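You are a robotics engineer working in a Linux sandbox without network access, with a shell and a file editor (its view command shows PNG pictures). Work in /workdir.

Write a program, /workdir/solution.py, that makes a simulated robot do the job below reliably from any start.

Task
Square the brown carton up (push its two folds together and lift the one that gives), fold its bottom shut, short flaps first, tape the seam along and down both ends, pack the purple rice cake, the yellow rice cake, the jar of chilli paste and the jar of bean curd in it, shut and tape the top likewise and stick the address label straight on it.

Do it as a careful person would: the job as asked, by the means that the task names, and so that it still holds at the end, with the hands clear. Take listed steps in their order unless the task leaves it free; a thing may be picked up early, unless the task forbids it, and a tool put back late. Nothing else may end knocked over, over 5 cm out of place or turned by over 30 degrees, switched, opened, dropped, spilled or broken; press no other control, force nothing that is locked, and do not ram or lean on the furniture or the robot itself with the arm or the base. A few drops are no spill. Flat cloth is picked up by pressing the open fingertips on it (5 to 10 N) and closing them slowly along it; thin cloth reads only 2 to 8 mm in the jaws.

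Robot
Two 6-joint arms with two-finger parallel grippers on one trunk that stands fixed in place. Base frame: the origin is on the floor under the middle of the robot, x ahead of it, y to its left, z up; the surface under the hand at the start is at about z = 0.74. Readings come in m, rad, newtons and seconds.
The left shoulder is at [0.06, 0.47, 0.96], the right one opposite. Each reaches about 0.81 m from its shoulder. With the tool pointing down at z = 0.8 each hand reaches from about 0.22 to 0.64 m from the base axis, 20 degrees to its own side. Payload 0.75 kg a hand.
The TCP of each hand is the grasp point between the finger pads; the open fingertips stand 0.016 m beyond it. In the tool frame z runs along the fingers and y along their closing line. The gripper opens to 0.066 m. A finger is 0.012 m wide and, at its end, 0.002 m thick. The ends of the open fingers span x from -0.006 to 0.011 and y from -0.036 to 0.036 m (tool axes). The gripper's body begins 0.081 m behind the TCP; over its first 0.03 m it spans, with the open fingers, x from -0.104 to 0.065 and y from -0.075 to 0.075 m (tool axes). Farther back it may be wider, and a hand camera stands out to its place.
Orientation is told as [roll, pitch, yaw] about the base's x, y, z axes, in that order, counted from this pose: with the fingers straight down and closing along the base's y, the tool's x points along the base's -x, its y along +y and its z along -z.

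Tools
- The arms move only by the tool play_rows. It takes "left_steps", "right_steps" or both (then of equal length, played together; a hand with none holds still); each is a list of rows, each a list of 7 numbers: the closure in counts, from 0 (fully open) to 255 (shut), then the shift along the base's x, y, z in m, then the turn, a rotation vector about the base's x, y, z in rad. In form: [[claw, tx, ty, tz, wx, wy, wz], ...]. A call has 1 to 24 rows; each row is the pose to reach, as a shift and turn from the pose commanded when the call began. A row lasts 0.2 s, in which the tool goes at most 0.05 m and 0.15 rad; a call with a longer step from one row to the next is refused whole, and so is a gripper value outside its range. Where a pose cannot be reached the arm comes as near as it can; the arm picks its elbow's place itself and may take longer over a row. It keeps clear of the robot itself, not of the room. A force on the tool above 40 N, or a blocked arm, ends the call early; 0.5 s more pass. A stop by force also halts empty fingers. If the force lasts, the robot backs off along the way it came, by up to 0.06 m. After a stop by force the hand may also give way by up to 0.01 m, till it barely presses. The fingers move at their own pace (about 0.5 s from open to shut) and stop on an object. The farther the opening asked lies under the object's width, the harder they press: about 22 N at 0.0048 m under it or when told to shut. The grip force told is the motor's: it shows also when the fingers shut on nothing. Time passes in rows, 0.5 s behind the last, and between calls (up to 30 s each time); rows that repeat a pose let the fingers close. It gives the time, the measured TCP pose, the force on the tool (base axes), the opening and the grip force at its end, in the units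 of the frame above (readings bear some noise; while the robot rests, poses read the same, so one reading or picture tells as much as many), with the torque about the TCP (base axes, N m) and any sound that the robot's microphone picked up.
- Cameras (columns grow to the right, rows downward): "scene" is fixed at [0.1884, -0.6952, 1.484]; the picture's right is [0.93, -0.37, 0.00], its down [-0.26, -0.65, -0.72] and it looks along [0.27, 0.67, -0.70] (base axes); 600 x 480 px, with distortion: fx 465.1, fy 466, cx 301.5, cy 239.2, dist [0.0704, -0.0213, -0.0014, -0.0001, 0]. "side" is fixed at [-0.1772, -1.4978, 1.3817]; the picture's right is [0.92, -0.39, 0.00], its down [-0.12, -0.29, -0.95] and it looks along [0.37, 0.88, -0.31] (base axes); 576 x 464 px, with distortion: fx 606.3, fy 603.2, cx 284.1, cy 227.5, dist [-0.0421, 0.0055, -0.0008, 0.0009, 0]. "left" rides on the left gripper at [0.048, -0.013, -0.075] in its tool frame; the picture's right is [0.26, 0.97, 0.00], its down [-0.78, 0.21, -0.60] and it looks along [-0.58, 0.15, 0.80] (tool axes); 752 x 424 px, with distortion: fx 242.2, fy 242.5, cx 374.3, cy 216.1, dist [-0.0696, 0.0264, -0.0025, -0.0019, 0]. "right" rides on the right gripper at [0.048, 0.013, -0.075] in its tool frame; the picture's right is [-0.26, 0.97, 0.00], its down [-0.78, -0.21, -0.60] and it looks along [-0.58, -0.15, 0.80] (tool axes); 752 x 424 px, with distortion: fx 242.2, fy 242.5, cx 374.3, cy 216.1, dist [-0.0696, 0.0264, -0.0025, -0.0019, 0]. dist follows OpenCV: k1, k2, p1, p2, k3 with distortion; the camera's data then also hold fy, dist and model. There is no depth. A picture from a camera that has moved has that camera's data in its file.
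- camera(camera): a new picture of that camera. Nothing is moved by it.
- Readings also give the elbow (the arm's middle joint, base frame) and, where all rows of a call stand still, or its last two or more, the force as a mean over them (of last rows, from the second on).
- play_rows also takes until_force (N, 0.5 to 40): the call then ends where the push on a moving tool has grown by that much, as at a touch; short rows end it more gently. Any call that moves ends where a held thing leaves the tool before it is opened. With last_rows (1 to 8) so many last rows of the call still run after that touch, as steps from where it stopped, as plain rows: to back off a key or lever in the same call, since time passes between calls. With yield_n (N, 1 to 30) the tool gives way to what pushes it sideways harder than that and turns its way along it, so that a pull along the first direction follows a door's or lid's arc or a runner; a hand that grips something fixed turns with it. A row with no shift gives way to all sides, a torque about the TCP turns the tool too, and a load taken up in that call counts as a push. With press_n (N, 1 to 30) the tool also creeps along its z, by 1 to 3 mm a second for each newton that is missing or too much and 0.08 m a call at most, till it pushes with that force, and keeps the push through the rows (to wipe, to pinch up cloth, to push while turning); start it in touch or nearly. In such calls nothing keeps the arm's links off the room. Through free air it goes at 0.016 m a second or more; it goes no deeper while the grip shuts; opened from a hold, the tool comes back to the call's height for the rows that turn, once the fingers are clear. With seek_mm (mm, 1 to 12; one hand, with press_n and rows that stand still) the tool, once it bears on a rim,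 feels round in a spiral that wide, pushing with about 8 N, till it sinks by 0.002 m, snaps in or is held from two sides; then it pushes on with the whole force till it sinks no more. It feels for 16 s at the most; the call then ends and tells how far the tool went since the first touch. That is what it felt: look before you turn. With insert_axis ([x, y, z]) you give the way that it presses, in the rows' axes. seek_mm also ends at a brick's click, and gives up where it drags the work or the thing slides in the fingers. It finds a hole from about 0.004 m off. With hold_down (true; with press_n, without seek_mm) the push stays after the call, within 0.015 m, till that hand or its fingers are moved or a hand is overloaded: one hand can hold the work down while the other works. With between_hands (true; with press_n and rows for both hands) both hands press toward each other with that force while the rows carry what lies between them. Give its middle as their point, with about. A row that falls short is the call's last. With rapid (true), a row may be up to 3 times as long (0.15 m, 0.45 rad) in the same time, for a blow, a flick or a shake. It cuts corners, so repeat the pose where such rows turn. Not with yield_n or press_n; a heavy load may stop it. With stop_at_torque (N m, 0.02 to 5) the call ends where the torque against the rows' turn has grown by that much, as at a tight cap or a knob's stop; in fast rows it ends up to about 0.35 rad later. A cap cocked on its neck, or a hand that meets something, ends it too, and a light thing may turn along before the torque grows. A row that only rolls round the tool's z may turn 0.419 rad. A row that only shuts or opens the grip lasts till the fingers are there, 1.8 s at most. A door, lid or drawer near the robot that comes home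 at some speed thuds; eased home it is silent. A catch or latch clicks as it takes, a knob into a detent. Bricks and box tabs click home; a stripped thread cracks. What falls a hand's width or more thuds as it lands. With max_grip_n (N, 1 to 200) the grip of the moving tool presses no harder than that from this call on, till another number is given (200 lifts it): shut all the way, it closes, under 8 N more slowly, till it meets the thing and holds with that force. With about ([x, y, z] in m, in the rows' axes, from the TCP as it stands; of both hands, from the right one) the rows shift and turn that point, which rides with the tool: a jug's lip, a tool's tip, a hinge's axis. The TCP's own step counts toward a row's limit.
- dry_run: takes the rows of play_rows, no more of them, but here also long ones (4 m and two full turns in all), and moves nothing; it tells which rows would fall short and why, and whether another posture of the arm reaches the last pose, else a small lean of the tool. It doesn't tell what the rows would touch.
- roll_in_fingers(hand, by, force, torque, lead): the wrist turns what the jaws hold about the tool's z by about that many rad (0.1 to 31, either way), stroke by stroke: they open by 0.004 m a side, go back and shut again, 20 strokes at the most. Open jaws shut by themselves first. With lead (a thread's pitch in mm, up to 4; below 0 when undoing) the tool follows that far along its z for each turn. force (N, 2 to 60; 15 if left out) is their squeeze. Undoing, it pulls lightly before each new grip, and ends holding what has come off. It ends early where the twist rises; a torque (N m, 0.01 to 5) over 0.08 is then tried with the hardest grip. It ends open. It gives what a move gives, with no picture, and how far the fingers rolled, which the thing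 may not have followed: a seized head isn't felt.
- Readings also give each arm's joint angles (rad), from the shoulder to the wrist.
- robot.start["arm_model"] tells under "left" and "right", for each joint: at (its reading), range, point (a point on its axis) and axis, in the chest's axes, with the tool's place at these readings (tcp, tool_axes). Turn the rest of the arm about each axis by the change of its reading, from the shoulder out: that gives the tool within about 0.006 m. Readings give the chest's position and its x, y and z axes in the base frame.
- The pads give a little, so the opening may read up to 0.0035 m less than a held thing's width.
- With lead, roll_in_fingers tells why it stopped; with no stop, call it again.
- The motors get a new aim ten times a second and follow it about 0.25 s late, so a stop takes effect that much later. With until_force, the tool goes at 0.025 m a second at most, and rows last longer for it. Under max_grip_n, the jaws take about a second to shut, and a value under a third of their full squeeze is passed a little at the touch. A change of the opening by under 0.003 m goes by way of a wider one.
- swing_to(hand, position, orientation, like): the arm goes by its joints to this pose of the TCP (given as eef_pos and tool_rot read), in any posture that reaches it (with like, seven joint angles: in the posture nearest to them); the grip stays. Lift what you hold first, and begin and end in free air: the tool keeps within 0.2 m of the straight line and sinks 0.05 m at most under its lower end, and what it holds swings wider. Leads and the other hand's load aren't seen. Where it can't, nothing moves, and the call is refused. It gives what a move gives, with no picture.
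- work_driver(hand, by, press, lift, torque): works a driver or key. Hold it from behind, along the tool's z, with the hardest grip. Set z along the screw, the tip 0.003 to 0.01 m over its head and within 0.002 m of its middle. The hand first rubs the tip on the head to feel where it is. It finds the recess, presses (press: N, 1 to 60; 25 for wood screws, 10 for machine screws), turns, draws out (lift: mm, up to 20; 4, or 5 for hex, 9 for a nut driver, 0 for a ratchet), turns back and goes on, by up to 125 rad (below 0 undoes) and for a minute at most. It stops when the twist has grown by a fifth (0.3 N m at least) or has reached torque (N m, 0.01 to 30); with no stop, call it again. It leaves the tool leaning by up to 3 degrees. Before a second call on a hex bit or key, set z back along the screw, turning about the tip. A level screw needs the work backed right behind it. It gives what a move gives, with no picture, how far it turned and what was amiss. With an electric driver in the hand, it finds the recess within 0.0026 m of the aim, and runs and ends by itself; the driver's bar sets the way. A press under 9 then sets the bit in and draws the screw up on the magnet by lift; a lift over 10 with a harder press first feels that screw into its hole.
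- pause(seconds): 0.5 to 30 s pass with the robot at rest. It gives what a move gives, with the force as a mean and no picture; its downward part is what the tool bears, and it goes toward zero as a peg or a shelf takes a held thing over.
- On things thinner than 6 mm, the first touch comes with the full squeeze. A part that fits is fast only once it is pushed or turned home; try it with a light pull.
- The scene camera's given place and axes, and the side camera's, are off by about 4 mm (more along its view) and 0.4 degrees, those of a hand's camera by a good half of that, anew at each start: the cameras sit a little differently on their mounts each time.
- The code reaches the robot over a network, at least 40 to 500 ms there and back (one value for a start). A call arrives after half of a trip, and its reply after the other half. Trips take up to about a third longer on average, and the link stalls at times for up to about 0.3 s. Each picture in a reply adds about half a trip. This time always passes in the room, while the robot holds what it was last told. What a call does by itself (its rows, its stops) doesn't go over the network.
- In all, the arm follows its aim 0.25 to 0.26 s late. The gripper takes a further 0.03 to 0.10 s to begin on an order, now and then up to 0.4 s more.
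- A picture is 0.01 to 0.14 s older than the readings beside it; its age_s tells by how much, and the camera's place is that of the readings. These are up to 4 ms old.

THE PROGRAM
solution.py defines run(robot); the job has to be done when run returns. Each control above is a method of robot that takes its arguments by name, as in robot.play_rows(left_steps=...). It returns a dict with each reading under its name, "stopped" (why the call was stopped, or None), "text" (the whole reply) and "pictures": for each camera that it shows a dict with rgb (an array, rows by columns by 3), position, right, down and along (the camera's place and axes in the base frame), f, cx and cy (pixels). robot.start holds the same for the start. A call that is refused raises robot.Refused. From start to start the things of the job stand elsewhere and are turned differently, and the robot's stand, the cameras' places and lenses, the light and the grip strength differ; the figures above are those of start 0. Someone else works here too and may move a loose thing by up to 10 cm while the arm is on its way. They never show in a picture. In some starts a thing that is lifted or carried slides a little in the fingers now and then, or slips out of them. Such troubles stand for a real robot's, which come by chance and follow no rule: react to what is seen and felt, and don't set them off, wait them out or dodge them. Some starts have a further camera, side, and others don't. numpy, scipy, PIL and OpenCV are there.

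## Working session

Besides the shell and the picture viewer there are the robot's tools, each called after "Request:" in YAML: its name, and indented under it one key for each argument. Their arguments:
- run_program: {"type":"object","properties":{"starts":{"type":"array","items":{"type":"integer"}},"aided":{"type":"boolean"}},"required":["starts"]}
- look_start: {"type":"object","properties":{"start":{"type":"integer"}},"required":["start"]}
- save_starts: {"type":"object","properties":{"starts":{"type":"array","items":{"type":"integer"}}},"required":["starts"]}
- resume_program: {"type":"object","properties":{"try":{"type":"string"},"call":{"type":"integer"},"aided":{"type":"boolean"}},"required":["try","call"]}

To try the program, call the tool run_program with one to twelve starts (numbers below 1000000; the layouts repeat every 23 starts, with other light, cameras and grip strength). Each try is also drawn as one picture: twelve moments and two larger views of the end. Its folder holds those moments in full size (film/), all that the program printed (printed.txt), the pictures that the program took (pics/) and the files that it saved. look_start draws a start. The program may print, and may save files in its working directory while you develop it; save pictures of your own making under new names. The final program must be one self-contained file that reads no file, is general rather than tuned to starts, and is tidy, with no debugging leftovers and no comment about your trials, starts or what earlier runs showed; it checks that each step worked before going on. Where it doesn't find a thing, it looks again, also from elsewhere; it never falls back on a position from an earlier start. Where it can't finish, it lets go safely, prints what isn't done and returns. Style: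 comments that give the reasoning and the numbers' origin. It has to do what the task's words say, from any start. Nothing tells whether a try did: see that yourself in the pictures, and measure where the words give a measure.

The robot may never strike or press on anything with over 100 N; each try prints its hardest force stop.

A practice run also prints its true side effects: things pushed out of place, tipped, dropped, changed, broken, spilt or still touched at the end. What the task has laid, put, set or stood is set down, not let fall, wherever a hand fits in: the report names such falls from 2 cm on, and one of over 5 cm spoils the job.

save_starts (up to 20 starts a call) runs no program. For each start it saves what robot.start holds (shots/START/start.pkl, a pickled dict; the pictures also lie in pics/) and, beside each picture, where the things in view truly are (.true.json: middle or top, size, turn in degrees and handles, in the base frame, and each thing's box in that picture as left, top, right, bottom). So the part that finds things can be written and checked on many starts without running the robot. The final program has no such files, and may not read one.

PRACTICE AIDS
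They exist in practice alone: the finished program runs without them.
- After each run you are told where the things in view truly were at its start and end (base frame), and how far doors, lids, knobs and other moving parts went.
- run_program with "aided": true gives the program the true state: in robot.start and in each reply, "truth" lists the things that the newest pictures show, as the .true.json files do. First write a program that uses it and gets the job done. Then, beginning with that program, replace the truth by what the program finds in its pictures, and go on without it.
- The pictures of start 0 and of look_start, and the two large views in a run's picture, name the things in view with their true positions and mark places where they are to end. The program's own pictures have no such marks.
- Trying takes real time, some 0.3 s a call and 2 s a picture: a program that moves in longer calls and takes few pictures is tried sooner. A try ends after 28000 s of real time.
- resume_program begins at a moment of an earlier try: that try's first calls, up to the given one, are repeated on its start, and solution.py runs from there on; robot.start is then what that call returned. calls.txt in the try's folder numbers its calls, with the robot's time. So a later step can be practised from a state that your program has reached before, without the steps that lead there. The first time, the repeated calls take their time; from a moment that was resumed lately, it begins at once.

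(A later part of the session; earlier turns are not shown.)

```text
start 85: the program ran to its end; ended at 1756 s after 938 calls; force stops 0; side effects: none; picture: runs/097_start85/film.png
truly, at the start (base frame, m): brown carton middle [0.41, -0.015, 0.742], turned -90.0 degrees; purple rice cake middle [0.335, 0.185, 0.758], turned -87.0 degrees; brown carton inside top [0.36, -0.015, 0.828], turned -90.0 degrees; yellow rice cake middle [0.302, 0.298, 0.758], turned -35.0 degrees; jar of chilli paste middle [0.42, 0.278, 0.769], turned 174.0 degrees; jar of bean curd middle [0.616, 0.156, 0.769], turned 180.0 degrees; address label middle [0.515, 0.285, 0.815], turned -90.0 degrees; brown carton left bottom flap middle [0.315, 0.02, 0.749], turned to 0.0 degrees (shut 90.0, open 0.0); brown carton left wall middle [0.41, 0.02, 0.749], turned to 2.0 degrees (shut 90.0, open 0.0); brown carton front bottom flap middle [0.311, -0.015, 0.742], turned to 0.0 degrees (shut 90.0, open 0.0); brown carton left top flap middle [0.505, 0.02, 0.749], turned to 0.0 degrees (shut 90.0, open 0.0); brown carton front top flap middle [0.509, -0.015, 0.742], turned to 0.0 degrees (shut 90.0, open 0.0); brown carton back bottom flap middle [0.311, -0.185, 0.752], turned to 0.0 degrees (shut 90.0, open 0.0); brown carton back wall middle [0.41, -0.185, 0.752], turned to 178.0 degrees (shut 90.0, open 0.0); brown carton right bottom flap middle [0.315, -0.22, 0.745], turned to -0.0 degrees (shut 90.0, open 0.0); brown carton right wall middle [0.41, -0.22, 0.745], turned to 2.0 degrees (shut 90.0, open 0.0)
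truly, at the end (base frame, m): brown carton middle [0.347, -0.097, 0.797], turned 150.0 degrees; purple rice cake middle [0.328, -0.032, 0.765], turned -130.0 degrees; brown carton inside top [0.39, -0.022, 0.748], turned 150.0 degrees; yellow rice cake middle [0.373, 0.03, 0.765], turned 55.0 degrees; jar of chilli paste middle [0.436, -0.1, 0.776], turned 115.0 degrees; jar of bean curd middle [0.471, -0.021, 0.776], turned 155.0 degrees; address label middle [0.408, 0.014, 0.855], turned -119.0 degrees; red tape gun middle [0.435, -0.429, 0.769], turned 10.0 degrees; label feeder middle [0.539, 0.286, 0.777], turned -90.0 degrees; brown carton front top flap middle [0.368, -0.059, 0.853], turned to 90.2 degrees (shut 90.0, open 0.0); brown carton left top flap middle [0.457, -0.061, 0.849], turned to 90.0 degrees (shut 90.0, open 0.0); brown carton right top flap middle [0.322, 0.019, 0.849], turned to 90.0 degrees (shut 90.0, open 0.0)
truly, parts that move: brown carton left bottom flap turns from 90 (shut) to 0 (open) degrees: 0 at the start, -2.4 to 153.7 on the way, 89.7 at the end; brown carton left wall turns from 90 (shut) to 0 (open) degrees: 2 at the start, 2 to 135 on the way, 89.4 at the end; brown carton front bottom flap turns from 90 (shut) to 0 (open) degrees: 0 at the start, -64 to 90.4 on the way, 90 at the end; brown carton left top flap turns from 90 (shut) to 0 (open) degrees: 0 at the start, -2 to 119.8 on the way, 90 at the end; brown carton front top flap turns from 90 (shut) to 0 (open) degrees: 0 at the start, -56.7 to 90.3 on the way, 90.2 at the end; brown carton back bottom flap turns from 90 (shut) to 0 (open) degrees: 0 at the start, -30.9 to 90.4 on the way, 90 at the end; brown carton back wall turns from 90 (shut) to 0 (open) degrees: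 178 at the start, 45 to 178 on the way, 90.6 at the end; brown carton right bottom flap turns from 90 (shut) to 0 (open) degrees: -0 at the start, -2.2 to 158 on the way, 89.7 at the end
Trouble with taping the bottom: the tape leaves a part of the seam bare.
Trouble with taping the bottom: the right hand lost what it held.
Trouble with packing: the left hand lost what it held.
Trouble with taping the top: the tape leaves a part of the seam bare.
The carton is packed, taped and labelled.

start 86: the program ran to its end; ended at 1195 s after 604 calls; force stops 0; side effects: none; picture: runs/097_start86/film.png
truly, at the start (base frame, m): brown carton middle [0.378, -0.017, 0.742], turned -89.0 degrees; purple rice cake middle [0.331, 0.167, 0.758], turned -99.0 degrees; brown carton inside top [0.328, -0.018, 0.828], turned -89.0 degrees; yellow rice cake middle [0.396, 0.318, 0.758], turned 19.0 degrees; jar of chilli paste middle [0.281, 0.265, 0.769], turned 91.0 degrees; jar of bean curd middle [0.555, 0.161, 0.769], turned -144.0 degrees; address label middle [0.571, 0.286, 0.815], turned -77.0 degrees; brown carton left wall middle [0.377, 0.018, 0.749], turned to 2.0 degrees (shut 90.0, open 0.0); brown carton left bottom flap middle [0.282, 0.016, 0.749], turned to 0.0 degrees (shut 90.0, open 0.0); brown carton front bottom flap middle [0.279, -0.019, 0.742], turned to 0.0 degrees (shut 90.0, open 0.0); brown carton back wall middle [0.382, -0.187, 0.752], turned to 178.0 degrees (shut 90.0, open 0.0); brown carton left top flap middle [0.472, 0.02, 0.749], turned to 0.0 degrees (shut 90.0, open 0.0); brown carton front top flap middle [0.477, -0.015, 0.742], turned to 0.0 degrees (shut 90.0, open 0.0); brown carton back bottom flap middle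 [0.283, -0.189, 0.752], turned to 0.0 degrees (shut 90.0, open 0.0); brown carton right wall middle [0.383, -0.222, 0.745], turned to 2.0 degrees (shut 90.0, open 0.0); brown carton back top flap middle [0.481, -0.185, 0.752], turned to 0.0 degrees (shut 90.0, open 0.0)
truly, at the end (base frame, m): brown carton middle [0.349, -0.094, 0.797], turned 148.0 degrees; purple rice cake middle [0.335, -0.038, 0.765], turned -126.0 degrees; brown carton inside top [0.395, -0.021, 0.748], turned 148.0 degrees; yellow rice cake middle [0.393, 0.021, 0.764], turned 61.0 degrees; jar of chilli paste middle [0.436, -0.107, 0.776], turned 147.0 degrees; jar of bean curd middle [0.48, -0.031, 0.776], turned 150.0 degrees; address label middle [0.424, 0.007, 0.855], turned -121.0 degrees; red tape gun middle [0.433, -0.381, 0.769], turned 19.0 degrees; brown carton front top flap middle [0.372, -0.058, 0.853], turned to 90.2 degrees (shut 90.0, open 0.0); brown carton left top flap middle [0.461, -0.062, 0.849], turned to 90.0 degrees (shut 90.0, open 0.0); label feeder middle [0.597, 0.292, 0.777], turned -77.0 degrees; brown carton right top flap middle [0.328, 0.022, 0.849], turned to 90.0 degrees (shut 90.0, open 0.0)
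truly, parts that move: brown carton left wall turns from 90 (shut) to 0 (open) degrees: 2 at the start, 2 to 135 on the way, 89.4 at the end; brown carton left bottom flap turns from 90 (shut) to 0 (open) degrees: 0 at the start, 0 to 154.5 on the way, 89.7 at the end; brown carton front bottom flap turns from 90 (shut) to 0 (open) degrees: 0 at the start, -61.5 to 90.4 on the way, 90 at the end; brown carton back wall turns from 90 (shut) to 0 (open) degrees: 178 at the start, 45 to 178 on the way, 90.6 at the end; brown carton left top flap turns from 90 (shut) to 0 (open) degrees: 0 at the start, 0 to 106.1 on the way, 90 at the end; brown carton front top flap turns from 90 (shut) to 0 (open) degrees: 0 at the start, -54.3 to 90.3 on the way, 90.2 at the end; brown carton back bottom flap turns from 90 (shut) to 0 (open) degrees: 0 at the start, -28.5 to 90.3 on the way, 90 at the end; brown carton right wall turns from 90 (shut) to 0 (open) degrees: 2 at the start, 2 to 135 on the way, 89.4 at the end
The carton is packed, taped and labelled.

start 87: the program ran to its end; ended at 1124 s after 580 calls; force stops 0; side effects: none; picture: runs/097_start87/film.png
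truly, at the start (base frame, m): brown carton middle [0.445, -0.087, 0.742], turned -93.0 degrees; purple rice cake middle [0.39, 0.151, 0.758], turned -66.0 degrees; brown carton inside top [0.396, -0.084, 0.828], turned -93.0 degrees; yellow rice cake middle [0.421, 0.276, 0.758], turned -50.0 degrees; jar of chilli paste middle [0.503, 0.155, 0.769], turned -78.0 degrees; jar of bean curd middle [0.634, 0.094, 0.769], turned 152.0 degrees; address label middle [0.598, 0.243, 0.815], turned -73.0 degrees; label feeder middle [0.623, 0.251, 0.777], turned -73.0 degrees; brown carton front bottom flap middle [0.347, -0.082, 0.742], turned to 0.0 degrees (shut 90.0, open 0.0); brown carton left bottom flap middle [0.352, -0.047, 0.749], turned to 0.0 degrees (shut 90.0, open 0.0); brown carton back bottom flap middle [0.338, -0.251, 0.752], turned to 0.0 degrees (shut 90.0, open 0.0); brown carton left wall middle [0.447, -0.052, 0.749], turned to 2.0 degrees (shut 90.0, open 0.0); brown carton back wall middle [0.437, -0.256, 0.752], turned to 178.0 degrees (shut 90.0, open 0.0); brown carton right bottom flap middle [0.34, -0.287, 0.745], turned to -0.0 degrees (shut 90.0, open 0.0); brown carton right wall middle [0.435, -0.292, 0.745], turned to 2.0 degrees (shut 90.0, open 0.0); brown carton left top flap middle [0.542, -0.056, 0.749], turned to 0.0 degrees (shut 90.0, open 0.0)
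truly, at the end (base frame, m): brown carton middle [0.356, -0.094, 0.797], turned 151.0 degrees; purple rice cake middle [0.345, -0.038, 0.765], turned -122.0 degrees; brown carton inside top [0.398, -0.018, 0.748], turned 151.0 degrees; yellow rice cake middle [0.397, 0.026, 0.764], turned -113.0 degrees; jar of chilli paste middle [0.446, -0.093, 0.776], turned -101.0 degrees; jar of bean curd middle [0.493, -0.018, 0.776], turned 163.0 degrees; address label middle [0.423, 0.014, 0.855], turned -117.0 degrees; red tape gun middle [0.485, -0.499, 0.769], turned 33.0 degrees; brown carton front top flap middle [0.377, -0.057, 0.853], turned to 90.1 degrees (shut 90.0, open 0.0); brown carton left top flap middle [0.466, -0.056, 0.849], turned to 90.0 degrees (shut 90.0, open 0.0); brown carton right top flap middle [0.329, 0.02, 0.849], turned to 90.0 degrees (shut 90.0, open 0.0)
truly, parts that move: brown carton front bottom flap turns from 90 (shut) to 0 (open) degrees: 0 at the start, -61.2 to 90.4 on the way, 90 at the end; brown carton left bottom flap turns from 90 (shut) to 0 (open) degrees: 0 at the start, 0 to 157.9 on the way, 89.7 at the end; brown carton back bottom flap turns from 90 (shut) to 0 (open) degrees: 0 at the start, -31.5 to 90.3 on the way, 90 at the end; brown carton left wall turns from 90 (shut) to 0 (open) degrees: 2 at the start, 2 to 135 on the way, 89.5 at the end; brown carton back wall turns from 90 (shut) to 0 (open) degrees: 178 at the start, 45 to 178 on the way, 90.5 at the end; brown carton right bottom flap turns from 90 (shut) to 0 (open) degrees: -0 at the start, -0.2 to 151.5 on the way, 89.7 at the end; brown carton right wall turns from 90 (shut) to 0 (open) degrees: 2 at the start, 2 to 135 on the way, 89.5 at the end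; brown carton left top flap turns from 90 (shut) to 0 (open) degrees: 0 at the start, -0.2 to 110 on the way, 90 at the end
The carton is packed, taped and labelled.

start 88: the program ran to its end; ended at 1386 s after 712 calls; force stops 0; side effects: none; picture: runs/097_start88/film.png
truly, at the start (base frame, m): brown carton middle [0.416, -0.063, 0.742], turned -77.0 degrees; purple rice cake middle [0.325, 0.167, 0.758], turned -92.0 degrees; brown carton inside top [0.367, -0.074, 0.828], turned -77.0 degrees; yellow rice cake middle [0.271, 0.307, 0.758], turned 20.0 degrees; jar of chilli paste middle [0.444, 0.295, 0.769], turned -12.0 degrees; jar of bean curd middle [0.637, 0.161, 0.769], turned 81.0 degrees; address label middle [0.567, 0.284, 0.815], turned -90.0 degrees; brown carton left bottom flap middle [0.315, -0.05, 0.749], turned to 0.0 degrees (shut 90.0, open 0.0); brown carton front bottom flap middle [0.319, -0.085, 0.742], turned to 0.0 degrees (shut 90.0, open 0.0); brown carton left wall middle [0.408, -0.029, 0.749], turned to 2.0 degrees (shut 90.0, open 0.0); brown carton left top flap middle [0.501, -0.008, 0.749], turned to 0.0 degrees (shut 90.0, open 0.0); brown carton front top flap middle [0.512, -0.041, 0.742], turned to 0.0 degrees (shut 90.0, open 0.0); brown carton back bottom flap middle [0.357, -0.25, 0.752], turned to 0.0 degrees (shut 90.0, open 0.0); brown carton back wall middle [0.453, -0.229, 0.752], turned to 178.0 degrees (shut 90.0, open 0.0); brown carton right bottom flap middle [0.369, -0.284, 0.745], turned to -0.0 degrees (shut 90.0, open 0.0); brown carton right wall middle [0.461, -0.263, 0.745], turned to 2.0 degrees (shut 90.0, open 0.0)
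truly, at the end (base frame, m): brown carton middle [0.343, -0.099, 0.797], turned 149.0 degrees; purple rice cake middle [0.328, -0.045, 0.765], turned 56.0 degrees; brown carton inside top [0.388, -0.025, 0.748], turned 149.0 degrees; yellow rice cake middle [0.373, 0.024, 0.765], turned 56.0 degrees; jar of chilli paste middle [0.427, -0.105, 0.776], turned -24.0 degrees; jar of bean curd middle [0.468, -0.028, 0.776], turned 45.0 degrees; address label middle [0.41, 0.007, 0.855], turned -120.0 degrees; red tape gun middle [0.448, -0.462, 0.769], turned 12.0 degrees; brown carton front top flap middle [0.366, -0.062, 0.853], turned to 90.2 degrees (shut 90.0, open 0.0); brown carton left top flap middle [0.455, -0.065, 0.849], turned to 90.0 degrees (shut 90.0, open 0.0); label feeder middle [0.593, 0.284, 0.777], turned -90.0 degrees; brown carton right top flap middle [0.32, 0.016, 0.849], turned to 90.0 degrees (shut 90.0, open 0.0)
truly, parts that move: brown carton left bottom flap turns from 90 (shut) to 0 (open) degrees: 0 at the start, 0 to 153.5 on the way, 89.7 at the end; brown carton front bottom flap turns from 90 (shut) to 0 (open) degrees: 0 at the start, -61.9 to 90.4 on the way, 90 at the end; brown carton left wall turns from 90 (shut) to 0 (open) degrees: 2 at the start, 2 to 135 on the way, 89.5 at the end; brown carton left top flap turns from 90 (shut) to 0 (open) degrees: 0 at the start, 0 to 116.6 on the way, 90 at the end; brown carton front top flap turns from 90 (shut) to 0 (open) degrees: 0 at the start, -54.9 to 90.3 on the way, 90.2 at the end; brown carton back bottom flap turns from 90 (shut) to 0 (open) degrees: 0 at the start, -29 to 90.4 on the way, 90 at the end; brown carton back wall turns from 90 (shut) to 0 (open) degrees: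 178 at the start, 45 to 178 on the way, 90.5 at the end; brown carton right bottom flap turns from 90 (shut) to 0 (open) degrees: -0 at the start, -0 to 152.8 on the way, 89.7 at the end
Trouble with taping the top: the tape leaves a part of the seam bare.
The carton is packed, taped and labelled.

start 89: the program ran to its end; ended at 309 s after 170 calls; force stops 0; side effects: pc carton front bottom is still touched; picture: runs/097_start89/film.png
truly, at the start (base frame, m): brown carton middle [0.473, 0.013, 0.742], turned -106.0 degrees; purple rice cake middle [0.328, 0.372, 0.758], turned -123.0 degrees; brown carton inside top [0.425, 0.026, 0.828], turned -106.0 degrees; yellow rice cake middle [0.391, 0.237, 0.758], turned 12.0 degrees; jar of chilli paste middle [0.282, 0.232, 0.769], turned 81.0 degrees; jar of bean curd middle [0.538, 0.193, 0.769], turned -71.0 degrees; address label middle [0.484, 0.337, 0.815], turned -96.0 degrees; label feeder middle [0.51, 0.335, 0.777], turned -96.0 degrees; brown carton back bottom flap middle [0.332, -0.124, 0.752], turned to 0.0 degrees (shut 90.0, open 0.0); brown carton front bottom flap middle [0.378, 0.04, 0.742], turned to 0.0 degrees (shut 90.0, open 0.0); brown carton left bottom flap middle [0.391, 0.072, 0.749], turned to 0.0 degrees (shut 90.0, open 0.0); brown carton right bottom flap middle [0.326, -0.159, 0.745], turned to -0.0 degrees (shut 90.0, open 0.0); brown carton back wall middle [0.427, -0.151, 0.752], turned to 178.0 degrees (shut 90.0, open 0.0); brown carton left wall middle [0.483, 0.047, 0.749], turned to 2.0 degrees (shut 90.0, open 0.0); brown carton right wall middle [0.418, -0.185, 0.745], turned to 2.0 degrees (shut 90.0, open 0.0); brown carton back top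 flap middle [0.522, -0.177, 0.752], turned to 0.0 degrees (shut 90.0, open 0.0)
truly, at the end (base frame, m): brown carton middle [0.303, -0.218, 0.807], turned -41.0 degrees; purple rice cake middle [0.328, 0.372, 0.758], turned -123.0 degrees; brown carton inside top [0.307, -0.286, 0.88], turned -41.0 degrees; yellow rice cake middle [0.42, 0.513, 0.758], turned 64.0 degrees; jar of chilli paste middle [0.282, 0.232, 0.769], turned 81.0 degrees; jar of bean curd middle [0.538, 0.193, 0.769], turned -71.0 degrees; address label middle [0.484, 0.337, 0.815], turned -96.0 degrees; brown carton left top flap middle [0.346, -0.13, 0.913], turned to -0.1 degrees (shut 90.0, open 0.0); brown carton left wall middle [0.284, -0.202, 0.914], turned to 59.8 degrees (shut 90.0, open 0.0); brown carton left bottom flap middle [0.222, -0.274, 0.915], turned to -1.1 degrees (shut 90.0, open 0.0); brown carton back wall middle [0.42, -0.318, 0.887], turned to 120.2 degrees (shut 90.0, open 0.0); brown carton back top flap middle [0.484, -0.243, 0.887], turned to -1.0 degrees (shut 90.0, open 0.0); brown carton back bottom flap middle [0.367, -0.396, 0.904], turned to -27.2 degrees (shut 90.0, open 0.0); brown carton front top flap middle [0.368, -0.145, 0.809], turned to 4.3 degrees (shut 90.0, open 0.0)
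truly, parts that move: brown carton back bottom flap turns from 90 (shut) to 0 (open) degrees: 0 at the start, -53.8 to 24.1 on the way, -27.2 at the end; brown carton front bottom flap turns from 90 (shut) to 0 (open) degrees: 0 at the start, -12.5 to 1.2 on the way, -2.2 at the end; brown carton left bottom flap turns from 90 (shut) to 0 (open) degrees: 0 at the start, -7.3 to 0 on the way, -1.1 at the end; brown carton right bottom flap turns from 90 (shut) to 0 (open) degrees: -0 at the start, -5.7 to 0.6 on the way, -1.4 at the end; brown carton back wall turns from 90 (shut) to 0 (open) degrees: 178 at the start, 45 to 178 on the way, 120.2 at the end; brown carton left wall turns from 90 (shut) to 0 (open) degrees: 2 at the start, 2 to 135 on the way, 59.8 at the end; brown carton right wall turns from 90 (shut) to 0 (open) degrees: 2 at the start, 2 to 135 on the way, 86 at the end; brown carton back top flap turns from 90 (shut) to 0 (open) degrees: 0 at the start, -3.5 to 0.9 on the way, -1 at the end
Trouble with folding the bottom: the carton does not look as it should.
Trouble with folding the bottom: the carton does not look as it should.
Trouble with folding the bottom: the carton does not look as it should.
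Trouble with folding the bottom: the carton does not look as it should.
Trouble with folding the bottom: the carton does not look as it should.
Trouble with folding the bottom: the carton does not look as it should.
Not done: folding the bottom, taping the bottom, turning it over, packing, folding the top, taping the top, sticking the label on.

start 94: the program ran to its end; ended at 1640 s after 765 calls; force stops 0; side effects: none; picture: runs/097_start94/film.png
truly, at the start (base frame, m): brown carton middle [0.395, -0.072, 0.742], turned -88.0 degrees; purple rice cake middle [0.24, 0.118, 0.758], turned -81.0 degrees; brown carton inside top [0.346, -0.074, 0.828], turned -88.0 degrees; yellow rice cake middle [0.298, 0.314, 0.758], turned -73.0 degrees; jar of chilli paste middle [0.257, 0.216, 0.769], turned 61.0 degrees; jar of bean curd middle [0.562, 0.224, 0.769], turned -27.0 degrees; address label middle [0.411, 0.146, 0.815], turned -73.0 degrees; red tape gun middle [0.474, -0.486, 0.769], turned -4.0 degrees; label feeder middle [0.436, 0.154, 0.777], turned -73.0 degrees; brown carton right wall middle [0.401, -0.277, 0.745], turned to 2.0 degrees (shut 90.0, open 0.0); brown carton right bottom flap middle [0.307, -0.28, 0.745], turned to -0.0 degrees (shut 90.0, open 0.0); brown carton back wall middle [0.4, -0.242, 0.752], turned to 178.0 degrees (shut 90.0, open 0.0); brown carton right top flap middle [0.496, -0.274, 0.745], turned to -0.0 degrees (shut 90.0, open 0.0); brown carton back bottom flap middle [0.302, -0.245, 0.752], turned to 0.0 degrees (shut 90.0, open 0.0); brown carton back top flap middle [0.499, -0.239, 0.752], turned to 0.0 degrees (shut 90.0, open 0.0); brown carton left wall middle [0.394, -0.037,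 0.749], turned to 2.0 degrees (shut 90.0, open 0.0)
truly, at the end (base frame, m): brown carton middle [0.337, -0.129, 0.797], turned 142.0 degrees; purple rice cake middle [0.332, -0.074, 0.765], turned -120.0 degrees; brown carton inside top [0.39, -0.06, 0.748], turned 142.0 degrees; yellow rice cake middle [0.384, -0.017, 0.765], turned -123.0 degrees; jar of chilli paste middle [0.434, -0.142, 0.776], turned 129.0 degrees; jar of bean curd middle [0.47, -0.081, 0.776], turned -19.0 degrees; address label middle [0.422, -0.034, 0.855], turned -125.0 degrees; red tape gun middle [0.483, -0.486, 0.769], turned -1.0 degrees; brown carton front top flap middle [0.364, -0.095, 0.853], turned to 90.1 degrees (shut 90.0, open 0.0); brown carton left top flap middle [0.452, -0.108, 0.849], turned to 90.0 degrees (shut 90.0, open 0.0); label feeder middle [0.436, 0.155, 0.777], turned -73.0 degrees; brown carton left wall middle [0.486, -0.134, 0.797], turned to 89.4 degrees (shut 90.0, open 0.0)
truly, parts that move: brown carton right wall turns from 90 (shut) to 0 (open) degrees: 2 at the start, 2 to 135 on the way, 89.4 at the end; brown carton right bottom flap turns from 90 (shut) to 0 (open) degrees: -0 at the start, -2 to 158.8 on the way, 89.7 at the end; brown carton back wall turns from 90 (shut) to 0 (open) degrees: 178 at the start, 45 to 178 on the way, 90.6 at the end; brown carton right top flap turns from 90 (shut) to 0 (open) degrees: -0 at the start, -0.6 to 139.2 on the way, 90 at the end; brown carton back bottom flap turns from 90 (shut) to 0 (open) degrees: 0 at the start, -62.6 to 90.4 on the way, 90 at the end; brown carton back top flap turns from 90 (shut) to 0 (open) degrees: 0 at the start, -46.2 to 90.3 on the way, 90.3 at the end; brown carton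 left wall turns from 90 (shut) to 0 (open) degrees: 2 at the start, 2 to 101.9 on the way, 89.4 at the end; brown carton front bottom flap turns from 90 (shut) to 0 (open) degrees: 0 at the start, -30.2 to 90.4 on the way, 90 at the end
Trouble with taping the bottom: the tape leaves a part of the seam bare.
The carton is packed, taped and labelled.
```

```bash
cd /workdir; grep -H "bare \[.\+\]" runs/097_*/trace.txt | cut -c1-140; for s in 80 81 85 88 94; do echo == $s; grep -E "roll_on_wall|bare \[" runs/097_start$s/trace.txt | awk '/bare/{print; next} {printf "%s %s %s %s; ", substr($3,14), $6,$8,$9}' | cut -c1-900 | grep "bare \[.\+\]"; done
```

```text
runs/097_start80/trace.txt: 583 bare ['-122,-12', '-122,-30', '-122,-46']
runs/097_start81/trace.txt: 642 bare ['122,-12']
runs/097_start85/trace.txt: 591 bare ['-122,-12']
runs/097_start85/trace.txt:1432 bare ['-122,-12', '-122,-30']
runs/097_start88/trace.txt:1069 bare ['-122,-12', '122,-12', '122,-30']
runs/097_start94/trace.txt: 725 bare ['-122,-12', '-122,-30', '-122,-46']
== 80
2285 e-9,7,-4 w22.4 g30; 2285 e-7,6,-4 w22.5 g31; 2285 e-5,5,-3 w23.2 g31; 2285 e-2,2,-3 w23.1 g31; 2289 e-1,2,1 w23.2 g31; 2285 e-10,10,-8 w23.6 g31; 2285 e-8,6,-5 w23.6 g31; 2285 e-5,3,-1 w23.6 g31; 2285 e-2,1,0 w23.6 g32; 2289 e-5,2,-9 w24.8 g31; 2285 e30,-17,13 w22.9 g31; 2285 e27,-17,12 w22.8 g30; 2285 e24,-15,13 w22.8 g32; 2285 e21,-13,13 w22.8 g31; 2285 e17,-11,13 w22.8 g30; 2285 e14,-8,13 w22.8 g32; 2285 e11,-6,13 w22.8 g31; 2285 e8,-4,13 w22.8 g31; 2285 e4,-2,13 w22.8 g31; 2285 e1,1,13 w22.8 g31; 2289 e9,-11,-3 w22.2 g31; 2285 e20,-11,13 w22.5 g31; 2285 e17,-9,13 w22.5 g31; 2285 e13,-7,13 w22.5 g31; 2285 e10,-5,13 w22.5 g31; 2285 e7,-2,13 w22.5 g31; 2285 e4,0,13 w22.4 g31; 2289 e23,-21,1 w21.6 g31;  583 bare ['-122,-12', '-122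,-30', '-122,-46']
== 81
2285 e-9,6,-4 w22.7 g34; 2285 e-6,5,-3 w22.8 g33; 2285 e-3,2,-3 w22.8 g33; 2285 e0,0,-3 w22.8 g33; 2289 e-2,1,3 w23.2 g33; 2285 e-8,7,-2 w23.5 g33; 2285 e-6,6,-1 w23.6 g33; 2285 e-4,3,-1 w23.8 g33; 2285 e-2,1,-1 w23.9 g33; 2289 e-2,-1,2 w24.2 g33; 2285 e8,-5,1 w21.9 g33; 2285 e5,-3,2 w21.9 g33; 2285 e6,-3,3 w22.7 g33; 2285 e4,-3,2 w23.0 g33; 2285 e1,-1,2 w23.0 g32; 2289 e30,-21,6 w22.9 g34; 2285 e12,-6,0 w23.2 g32; 2285 e9,-5,2 w23.2 g33; 2285 e7,-3,2 w23.3 g33; 2285 e4,-1,2 w23.6 g33; 2285 e1,0,1 w23.7 g33; 2289 e32,-20,8 w23.3 g33;  642 bare ['122,-12']
== 85
2285 e-12,12,-3 w24.5 g20; 2289 e-12,13,4 w24.6 g19; 2285 e-11,11,-2 w25.1 g20; 2289 e-18,16,5 w26.9 g20; 2285 e16,-11,-3 w23.0 g20; 2285 e16,-11,-3 w23.5 g20; 2285 e15,-11,-2 w24.0 g20; 2289 e16,-13,-1 w24.1 g20; 2285 e26,-16,-2 w24.1 g20; 2285 e23,-15,0 w24.1 g20; 2285 e20,-13,-1 w24.1 g20; 2285 e17,-11,-1 w24.1 g20; 2285 e14,-10,-1 w24.3 g20; 2285 e12,-8,-2 w24.1 g20; 2285 e9,-7,-1 w24.5 g20; 2285 e7,-6,-1 w24.9 g20; 2285 e5,-5,-1 w25.8 g20; 2285 e6,-5,-1 w26.4 g20; 2289 e8,-6,-2 w26.9 g20;  591 bare ['-122,-12']
2285 e-11,8,-6 w24.1 g20; 2285 e-9,6,-5 w24.2 g20; 2289 e-10,7,-6 w24.7 g20; 2285 e-12,10,-3 w25.4 g20; 2289 e-19,16,2 w27.6 g19; 2285 e18,-13,-4 w23.7 g20; 2289 e29,-20,2 w24.1 g20; 2285 e28,-21,-3 w24.1 g20; 2285 e25,-21,-2 w24.1 g20; 2285 e22,-19,-2 w24.1 g20; 2285 e19,-17,-2 w24.1 g20; 2285 e16,-15,-2 w23.8 g20; 2285 e13,-14,-1 w24.1 g20; 2285 e12,-12,-2 w24.5 g21; 2285 e13,-11,-1 w25.1 g20; 2285 e10,-10,-1 w25.1 g20; 2285 e7,-8,-1 w25.1 g20; 2285 e5,-8,-1 w26.0 g20; 2289 e9,-11,-5 w27.2 g20; 1432 bare ['-122,-12', '-122,-30']
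== 88
2285 e-11,8,-4 w24.2 g22; 2285 e-9,6,-3 w24.2 g22; 2285 e-6,3,-4 w24.2 g22; 2285 e-3,1,-4 w24.3 g22; 2289 e-5,1,-6 w24.6 g22; 2285 e-11,7,-5 w24.8 g22; 2289 e-15,11,-4 w26.0 g22; 2285 e17,-11,-2 w23.0 g21; 2285 e17,-11,-1 w23.6 g22; 2289 e34,-22,2 w23.7 g22; 2285 e29,-16,-1 w23.9 g22; 2285 e25,-15,-1 w23.9 g22; 2285 e22,-13,-1 w23.9 g22; 2285 e18,-11,-1 w23.9 g22; 2285 e15,-9,-1 w23.9 g22; 2285 e12,-8,0 w24.0 g22; 2285 e9,-6,-1 w24.1 g22; 2285 e7,-6,0 w24.4 g22; 2285 e5,-4,0 w24.6 g22; 2285 e4,-3,-1 w25.3 g22; 2285 e5,-4,0 w26.0 g22; 2289 e7,-5,-1 w26.6 g22; 1069 bare ['-122,-12', '122,-12', '122,-30']
== 94
```

```bash
cd /workdir; tail -50 runs/097_start89/trace.txt | head -36 | cut -c1-170; sed -n 1,140p src/fold.py
```

```text
 180 #111 stand_back:1131 l p400,-22,913 e0,3,-4 F2,-4,2 w65.8 | r p401,-25,915 e1,0,-2 F2,2,2 w65.4
 180 #114 carton fit_carton:1165 [ 0.411 -0.03 ] [-29.  10.  -4.  -3.  -1.  14.] 520/0.83
 188 #116 spread_long_flaps:1813 l p400,33,1050 e-2,-1,0 F2,-2,1 w59.8 | r p344,-71,1054 e1,-1,-2 F-1,-3,-1 w0.0
 189 #117 spread_long_flaps:1814 l p400,33,1036 e-2,-1,1 F-4,4,-2 w59.8 | r p344,-70,1038 e1,-1,-3 F3,4,2 w0.0
 190 #118 spread_long_flaps:1814 r p343,-70,1041 e0,0,0 F2,1,-1 w0.0
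 197 #120 spread_long_flaps:1815 l p445,113,964 e1,3,-3 F2,-4,1 w59.8 | r p307,-133,971 e-1,-2,3 F-1,0,0 w0.0
 198 #121 spread_long_flaps:1816 l p430,87,1043 e-2,-1,1 F-4,4,-2 w59.8 | r p320,-108,1044 e-1,0,2 F-2,-4,-1 w0.0
 205 #123 stand_back:1131 l p413,-28,913 e2,2,-4 F3,-4,3 w66.0 | r p411,-31,916 e-1,-1,-1 F0,0,-1 w65.9
 205 #126 carton fit_carton:1165 [ 0.407 -0.237] [-57.  12.  -0.  -4.  -2. -31.] 119/0.29
 205 (fit_carton:1167) the carton does not look as it should
 215 #127 withdraw:826 l p322,87,1147 e0,1,-2 F0,0,1 w66.0
 217 #128 withdraw:826 l p313,101,1253 e-2,-1,-3 F2,-2,3 w66.0
 218 #129 withdraw:826 r p322,-148,1155 e1,-1,1 F-1,0,-2 w65.9
 220 #130 withdraw:826 r p313,-163,1258 e0,0,-3 F-3,-2,-4 w65.9
 222 #131 stand_back:1131 l p412,-28,914 e1,2,-3 F2,-3,2 w66.0 | r p412,-32,916 e1,-2,-1 F2,3,2 w65.9
 222 #134 carton fit_carton:1165 [ 0.391 -0.24 ] [-70.  15.  -0.  -0. -20. -32.] 128/0.34
 222 (fit_carton:1167) the carton does not look as it should
 233 #135 withdraw:826 l p321,87,1148 e0,0,-2 F2,-2,2 w66.0
 235 #136 withdraw:826 l p312,100,1253 e-1,-2,-3 F4,-4,4 w66.0
 236 #137 withdraw:826 r p320,-148,1148 e0,0,-2 F3,2,2 w65.9
 239 #138 withdraw:826 r p312,-163,1254 e0,1,-3 F-2,-2,-3 w65.9
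 240 #139 stand_back:1131 l p413,-28,914 e2,2,-3 F2,-3,2 w66.0 | r p412,-32,915 e1,-2,-2 F2,2,3 w65.9
 240 #142 carton fit_carton:1165 [ 0.394 -0.239] [-70.  14.  -0.  -1. -20. -31.] 131/0.33
 240 (fit_carton:1167) the carton does not look as it should
 249 #143 withdraw:826 l p321,87,1149 e-1,1,-1 F1,-2,2 w66.0
 252 #144 withdraw:826 l p312,101,1259 e-2,-1,2 F-1,1,-1 w66.0
 253 #145 withdraw:826 r p322,-147,1148 e1,0,-2 F2,3,2 w65.9
 255 #146 withdraw:826 r p311,-161,1254 e-1,1,-3 F-3,-3,-4 w65.9
 257 #147 stand_back:1131 l p411,-29,914 e0,1,-3 F3,-3,2 w66.0 | r p413,-32,915 e1,-2,-2 F2,3,2 w65.9
 257 #150 carton fit_carton:1165 [ 0.406 -0.238] [-58.  13.   0.  -4.  -3. -31.] 123/0.28
 257 (fit_carton:1167) the carton does not look as it should
 267 #151 withdraw:826 l p323,85,1150 e1,0,0 F-1,3,-2 w66.0
 270 #152 withdraw:826 l p314,99,1257 e-1,-1,0 F1,0,-2 w66.0
 271 #153 withdraw:826 r p321,-147,1147 e0,0,-2 F2,3,2 w65.9
 273 #154 withdraw:826 r p312,-161,1253 e0,1,-3 F-2,-2,-4 w65.9
 274 #155 stand_back:1131 l p413,-28,914 e2,2,-3 F3,-3,2 w66.0 | r p412,-32,915 e1,-2,-2 F2,2,2 w65.9
from square import *

# ---------------------------------------------------------------- folding flaps
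# A crease springs back: held for some seconds at an angle, a flap comes to rest at 0.8 of it less 24 degrees.
# The long flaps pass only over short ones that lie level, so those are bent far into the carton.


def on_flap(carton, inward, angle, radius, R, point, force=0.0, gap=None, aside=0.0):
    """A tool point on the outside of the short flap that folds along `inward`."""
    c, s = cos_sin(angle)
    outside = Z * s - inward * c
    hinge = carton.at(0, aside, -0.005) - inward * LENGTH / 2
    return Way(hinge + (inward * s + Z * c) * radius + outside * 0.003, R, point, -outside * force, gap)


def on_short_flap(carton, inward, angle, force=0.0, flipped=False):
    """Fingertips that follow a short flap down into the carton, bearing first with one corner, then the other."""
    side = 1 if flipped else -1
    corners = (0.008, -0.006) if flipped else (-0.006, 0.008)
    return on_flap(carton, inward, angle, 0.06, frame(lean(inward, np.interp(angle, [60, 150], [32, 3])), inward * side),
                   vec(np.interp(angle, [60, 120], corners), 0, 0.016), force, 0.01)


# The fingertips' way with a long flap: (inward from the wall, above the rim, push inward, push down).
LONG_FLAP_WAY = ((0, 0.066, 2, 0), (0.018, 0.064, 4, 1), (0.033, 0.058, 4, 1.5), (0.047, 0.048, 3, 2.5),
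                 (0.058, 0.033, 2, 3.5), (0.064, 0.017, 1, 4), (0.066, 0, 0, 6))


def on_long_flap(carton, arm, inside, height, across=0.0, down=0.0):
    """Open fingers, well apart along the flap so that the carton does not turn.

    Each hand has that side up, and leans so far, as keeps its wrist's joints away from their ends."""
    inward = -carton.place.v * arm.side
    leans, corner = ((44, 35), HEEL) if arm.side > 0 else ((34, 28), TOE)
    return Way(carton.at(-0.035, 0, height + 0.002) + inward * (inside - WIDTH / 2 - 0.002),
               frame(lean(inward, np.interp(inside, [0.02, 0.06], leans)), Z * arm.side), corner, inward * across - Z * down, 0.06)


def fold_long_flaps(w, *arms):
    """These hands fold the long flaps on their sides and keep them down."""
    carton = w.carton
    height, inside = ({arm: 0.062 * cos_sin(min(carton.long[int(arm is w.left)], 0))[k] for arm in arms} for k in (0, 1))
    w.travel({arm: on_long_flap(carton, arm, inside[arm] - 0.032, 0.085) for arm in arms})
    w.go({arm: on_long_flap(carton, arm, inside[arm] - 0.022, height[arm]) for arm in arms}, within=0.003)
    for stages in (LONG_FLAP_WAY[:2], LONG_FLAP_WAY[2:3], LONG_FLAP_WAY[3:4], LONG_FLAP_WAY[4:]):
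        went = w.move({arm: [on_long_flap(carton, arm, *stage) for stage in stages] for arm in arms}, step=0.011)
        if not went or max(np.linalg.norm(arm.behind()) for arm in arms) > 0.024:
            raise Failed("a long flap jams on a short one")


def leave_long_flaps(w):
    w.robot.pause(seconds=7)
    w.go({arm: [on_long_flap(w.carton, arm, *stage[:2]) for stage in LONG_FLAP_WAY[-2:1:-1]]
          + [on_long_flap(w.carton, arm, -0.03, 0.08)] for arm in w.arms})
    w.expect(short=(90, 90), long=(50, 50))


def check_long_flaps(w):
    """The light carton can slide away from a flap that is pushed. That one is then folded again, with the other held down."""
    carton = w.carton
    for _ in range(3):
        w.see_carton(long=((52, 52), (90, 90), (52, 0), (0, 52)))
        if min(carton.long) > 35:
            return
        for arm in w.arms if carton.long[0] < carton.long[1] else w.arms[::-1]:
            fold_long_flaps(w, arm)
        leave_long_flaps(w)
    raise Failed("a long flap stays up")


def drag_by_flap(w, goal, distance=0.015, degrees=5):
    """Bring the open carton this near to its place, by the long flap on its right."""
    carton, right = w.carton, w.right

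    def pinch(place, up=0.0, gap=None):
        along = -lean(-place.v, carton.long[0])
        return Way(place.at(0.03, -WIDTH / 2, carton.rim) + along * (FLAP - 0.022 + up), frame(-along, place.u), gap=gap)

    for _ in range(3):
        start, end = carton.place, goal.moved(yaw=-right.twist)
        if start.near(goal, distance, degrees):
            return
        w.travel({right: pinch(start, 0.06, 0.04)})
        w.go({right: pinch(start)}, within=0.002)
        w.grip(right, 0.0)
        w.move({right: [pinch(start.toward(end, t)) for t in np.linspace(0, 1, 9)]}, step=0.02)
        w.grip(right, 0.04)
        w.go({right: pinch(end, 0.06)})
        w.expect(place=goal)
        w.see_carton()
        # The flap lines up with the pads, so the carton shows by how much the hand is turned from its readings.
        right.twist = np.clip(right.twist + carton.place.yaw - goal.yaw, -7, 7)
    if not carton.place.near(goal, distance + 0.01, degrees + 3):
        raise Failed("the carton could not be brought to its place")


def spread_long_flaps(w):
    """Bend the long flaps outward, so that a hand's rail passes between them and the short flaps cannot catch on them.

    The hands push from within as each other's mirror image, the left with its fingers well apart;
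    otherwise the light carton would turn or go out of square."""
    carton = w.carton
    drag_by_flap(w, w.plan.packing)
    u, v = carton.place.u, carton.place.v

    def inside(angle, force=0.0, up=0.0):
        """Without an angle each hand stands just within its flap."""
        return {arm: Way(carton.at(-0.04, arm.side * (WIDTH / 2 - 0.006), up - BOARD) + (Z * c + out * s) * 0.068,
                         frame(lean(unit(u / 2 - out), 9), turn(Z, roll) @ -out), FINGERTIP, (out * c - Z * s) * force, gap)
                for arm, roll, gap, flap in zip(w.arms, (0, -30), (0.06, 0.0), carton.long[::-1])
                for out, (c, s) in [(v * arm.side, cos_sin(-10 - max(flap, -10) if angle is None else angle))]}

    w.travel(inside(None, 0, 0.055))
    w.go(inside(None, 0, 0.04), within=0.003)
    w.move([inside(None, 0, 0.008)] + [inside(angle, 2) for angle in (10, 25, 40, 60)], step=0.01, hold=10)
    w.go([inside(30, 0, 0.02), inside(30, 0, 0.05)])
    w.expect(long=(-25, -25))
    w.see_carton()


def start_short_flaps(w):
    """Fold both short flaps most of the way, each with the upper finger of an open hand.

    The light carton slides away from the stiffer crease until the other hand's lower finger stops it at the wall."""
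    carton = w.carton

    def astride(tilt, out=0.0, force=0.0):
        return {arm: Way(carton.at(z=-0.016) - inward * (LENGTH / 2 + 0.004 + out), frame(lean(inward, tilt), -carton.place.v),
                         vec(0.002, arm.side * FULL_OPENING / 2, 0.016), inward * force, FULL_OPENING)
                for arm in w.arms for inward in [carton.place.u * arm.side]}

    w.travel(astride(55, 0.075))
    w.go(astride(55, 0.055), within=0.003)
    w.move([astride(55, 0.035, 1), astride(55, 0.015, 4), astride(53, 0, 4), astride(35, 0, 3), astride(18, 0, 2)], step=0.012, hold=8)
    w.go([astride(50, 0.01), astride(55, 0.05)])


def bend_short_flaps(w):
    """Both hands bend the short flaps far into the empty carton. Returns whether they got there."""
    carton = w.carton
```

View /workdir/runs/097_start89/film.png

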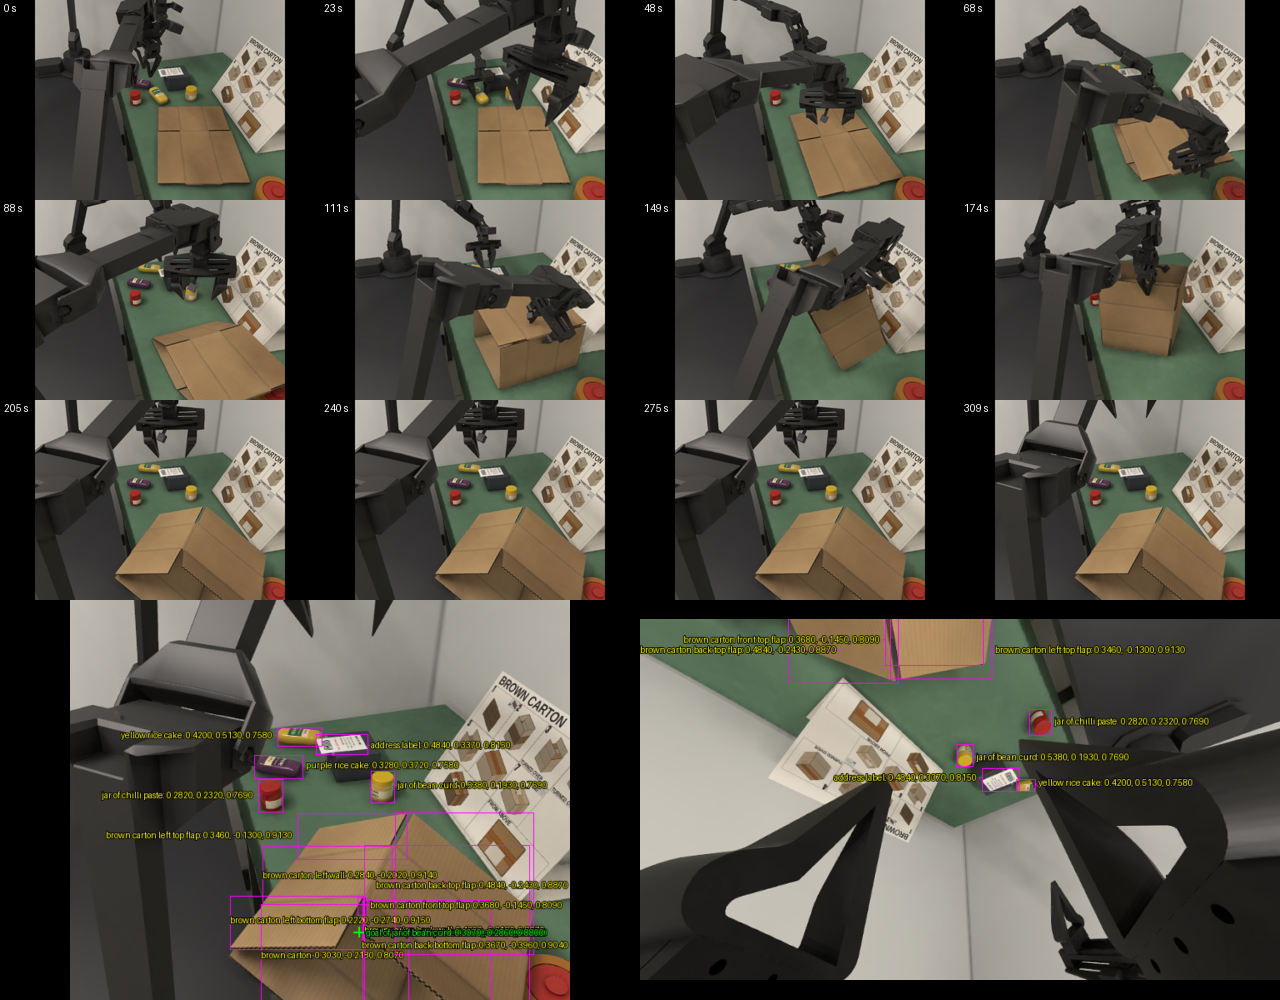

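```bash
cd /workdir; grep -nE "carton fit|drag_by|done" runs/097_start89/trace.txt | head -30 | cut -c1-150; cat dev/show.py | head -30; python3 dev/show.py 097_89 112 113 114 124 125 126 >/dev/null; grep -h -B8 "spread_long_flaps:1813" runs/09[67]_*/trace.txt | grep -E "carton (fit|\[)" | cut -c1-110 | awk 'NR%1==0' | head -70
```

```text
10:   5 done finding the things @7
22:  34 done clearing the place @18
57:  88 #60 carton fit_carton:1165 [ 0.439 -0.131] [-86.  33.] 295/0.83
79: 131 #85 carton fit_carton:1165 [ 0.44  -0.145] [-86.  92.] 317/0.92
80: 131 done squaring the carton up @85
92: 158 #99 carton fit_carton:1165 [ 0.541 -0.109] [-94.  -1.  -2.  -2.  -1.  -7.] 432/0.82
93: 158 done standing it on its top @99
95: 163 #103 carton fit_carton:1165 [ 0.545 -0.108] [-95.  -1.   1.  -4.  -1. -12.] 431/0.83
96: 166 #104 drag_by_flap:1783 r p456,-131,1061 e0,0,0 F-4,-4,-3 w39.7
97: 167 #105 drag_by_flap:1784 r p456,-131,999 e-1,0,-2 F1,0,1 w39.7
98: 168 #106 drag_by_flap:1784 r p457,-133,1001 e0,-1,0 F-4,-3,-2 w39.7
99: 170 #107 drag_by_flap:1785 r p458,-131,1001 e2,0,0 F0,0,0 w2.8
100: 174 #108 drag_by_flap:1786 r p381,-115,1002 e1,-1,1 F-2,-3,-2 w2.6
101: 175 #109 drag_by_flap:1787 r p381,-114,1004 e1,-1,3 F-2,-3,-1 w39.7
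102: 176 #110 drag_by_flap:1788 r p380,-115,1060 e1,0,-1 F-2,-4,-2 w39.7
104: 180 #114 carton fit_carton:1165 [ 0.411 -0.03 ] [-29.  10.  -4.  -3.  -1.  14.] 520/0.83
111: 205 #126 carton fit_carton:1165 [ 0.407 -0.237] [-57.  12.  -0.  -4.  -2. -31.] 119/0.29
118: 222 #134 carton fit_carton:1165 [ 0.391 -0.24 ] [-70.  15.  -0.  -0. -20. -32.] 128/0.34
125: 240 #142 carton fit_carton:1165 [ 0.394 -0.239] [-70.  14.  -0.  -1. -20. -31.] 131/0.33
132: 257 #150 carton fit_carton:1165 [ 0.406 -0.238] [-58.  13.   0.  -4.  -3. -31.] 123/0.28
139: 274 #158 carton fit_carton:1165 [ 0.391 -0.241] [-70.  14.  -1.  -0. -19. -33.] 125/0.32
146: 292 #166 carton fit_carton:1165 [ 0.398 -0.238] [-72.  14.   1.   1. -22. -32.] 152/0.37
#!/usr/bin/env python3
"""show.py RUN_START pattern [n0 n1] [-c classes]: montage of a run's pictures"""
import sys,glob,os; sys.path[:0]=['/workdir/dev']
from vis import *
import argparse
ap=argparse.ArgumentParser(); ap.add_argument('run'); ap.add_argument('n',nargs='*'); ap.add_argument('-c',type=int,default=3); ap.add_argument('-s',type=float,default=0.65); ap.add_argument('-k',action='store_true'); a=ap.parse_args()
d=glob.glob('/workdir/runs/%s'%a.run.replace('_','_start'))[0]; fs=sorted(glob.glob(d+'/pics/*.png'),key=lambda f:int(os.path.basename(f).split('_')[0]))
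if not a.n: print(' '.join(os.path.basename(f)[:-4].replace('_left','l').replace('_right','r').replace('_scene','s') for f in fs)); sys.exit()
sel=[]
for n in a.n:
    if ':' in n: sel+=fs[slice(*[int(x) if x else None for x in n.replace('m','-').split(':')])]
    else: sel+=[f for f in fs if int(os.path.basename(f).split('_')[0])==int(n)]
ims=[]
for f in sel:
    name=f.split('_')[-1]; first=[g for g in fs if g.endswith(name)][0]; v=run_view(f,colour_cast(cam.load(first)['rgb']))
    for k in (False,True)[:1+a.k]:
        im=np.ascontiguousarray(draw(v,classes=k)); cv2.putText(im,os.path.basename(f)[:-4],(4,18),0,0.6,(255,0,255),2); ims.append(im)
sheet(ims,a.c,a.s)
 297 #175 carton fit_carton:1165 [ 0.405 -0.028] [-32.  11.  -2.  -6.  -1.   1.] 485/0.83
 667 #363 carton fit_carton:1165 [ 0.408 -0.025] [-29.  -2.  -0.  -9.  -2.   2.] 568/0.87
 223 #132 carton fit_carton:1165 [ 0.408 -0.025] [-32.  11.  -2.   0.  -1.   0.] 524/0.90
 888 #470 carton fit_carton:1165 [ 0.406 -0.024] [-32.  -2.  -1.  -0.  -2.   1.] 592/0.87
 313 #212 carton fit_carton:1165 [ 0.407 -0.024] [-32.   9.  -3.   0.  -0.   0.] 561/0.91
 871 #516 carton fit_carton:1165 [ 0.4   -0.024] [-31.  -1.  -1.  -2.  -2.   1.] 561/0.87
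 431 #228 carton fit_carton:1165 [ 0.408 -0.028] [-31.  17.  -1.  -2.   2.   4.] 514/0.89
 914 #435 carton fit_carton:1165 [ 0.394 -0.012] [-32.  -2.  -1.  -2.  -3.   0.] 567/0.86
 214 #129 carton fit_carton:1165 [ 0.406 -0.023] [-31.   6.   1.  -5.  -0.  -1.] 502/0.80
 650 #342 carton fit_carton:1165 [ 0.403 -0.02 ] [-29.  -2.  -1.  -2.  -2.  -0.] 537/0.86
 270 #152 carton fit_carton:1165 [ 0.405 -0.022] [-32.  11.   0.  -1.  -2.   1.] 576/0.93
 705 #353 carton fit_carton:1165 [ 0.405 -0.023] [-33.  -2.  -1.  -1.  -3.   1.] 548/0.90
 233 #138 carton fit_carton:1165 [ 0.413 -0.03 ] [-35.   5.  -4.  -0.  -1.   1.] 601/0.90
 920 #502 carton fit_carton:1165 [ 0.393 -0.027] [-31.  -2.  -0.  -0.  -2.   0.] 614/0.88
 284 #166 carton fit_carton:1165 [ 0.414 -0.028] [-30.   8.  -1.  -4.  -0.  -0.] 583/0.84
 679 #354 carton fit_carton:1165 [ 0.401 -0.025] [-34.  -2.  -0.  -1.  -3.   0.] 578/0.89
 247 #147 carton fit_carton:1165 [ 0.409 -0.018] [-31.   3.   0.  -1.  -3.   0.] 524/0.84
 629 #331 carton fit_carton:1165 [ 0.403 -0.025] [-32.  -1.  -0.  -2.  -4.   1.] 545/0.86
 243 #141 carton fit_carton:1165 [ 0.414 -0.027] [-32.   6.  -0.   0.  -1.   0.] 604/0.91
 637 #332 carton fit_carton:1165 [ 0.393 -0.025] [-33.  -1.  -1.  -1.  -2.  -0.] 600/0.90
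 180 #114 carton fit_carton:1165 [ 0.411 -0.03 ] [-29.  10.  -4.  -3.  -1.  14.] 520/0.83
 257 #143 carton fit_carton:1165 [ 0.397 -0.085] [-38.  12.  -3.  -2.   2.  21.] 587/0.94
1092 #503 carton fit_carton:1165 [ 0.39  -0.079] [-37.  -2.  -2.   1.   1.   1.] 604/0.92
```

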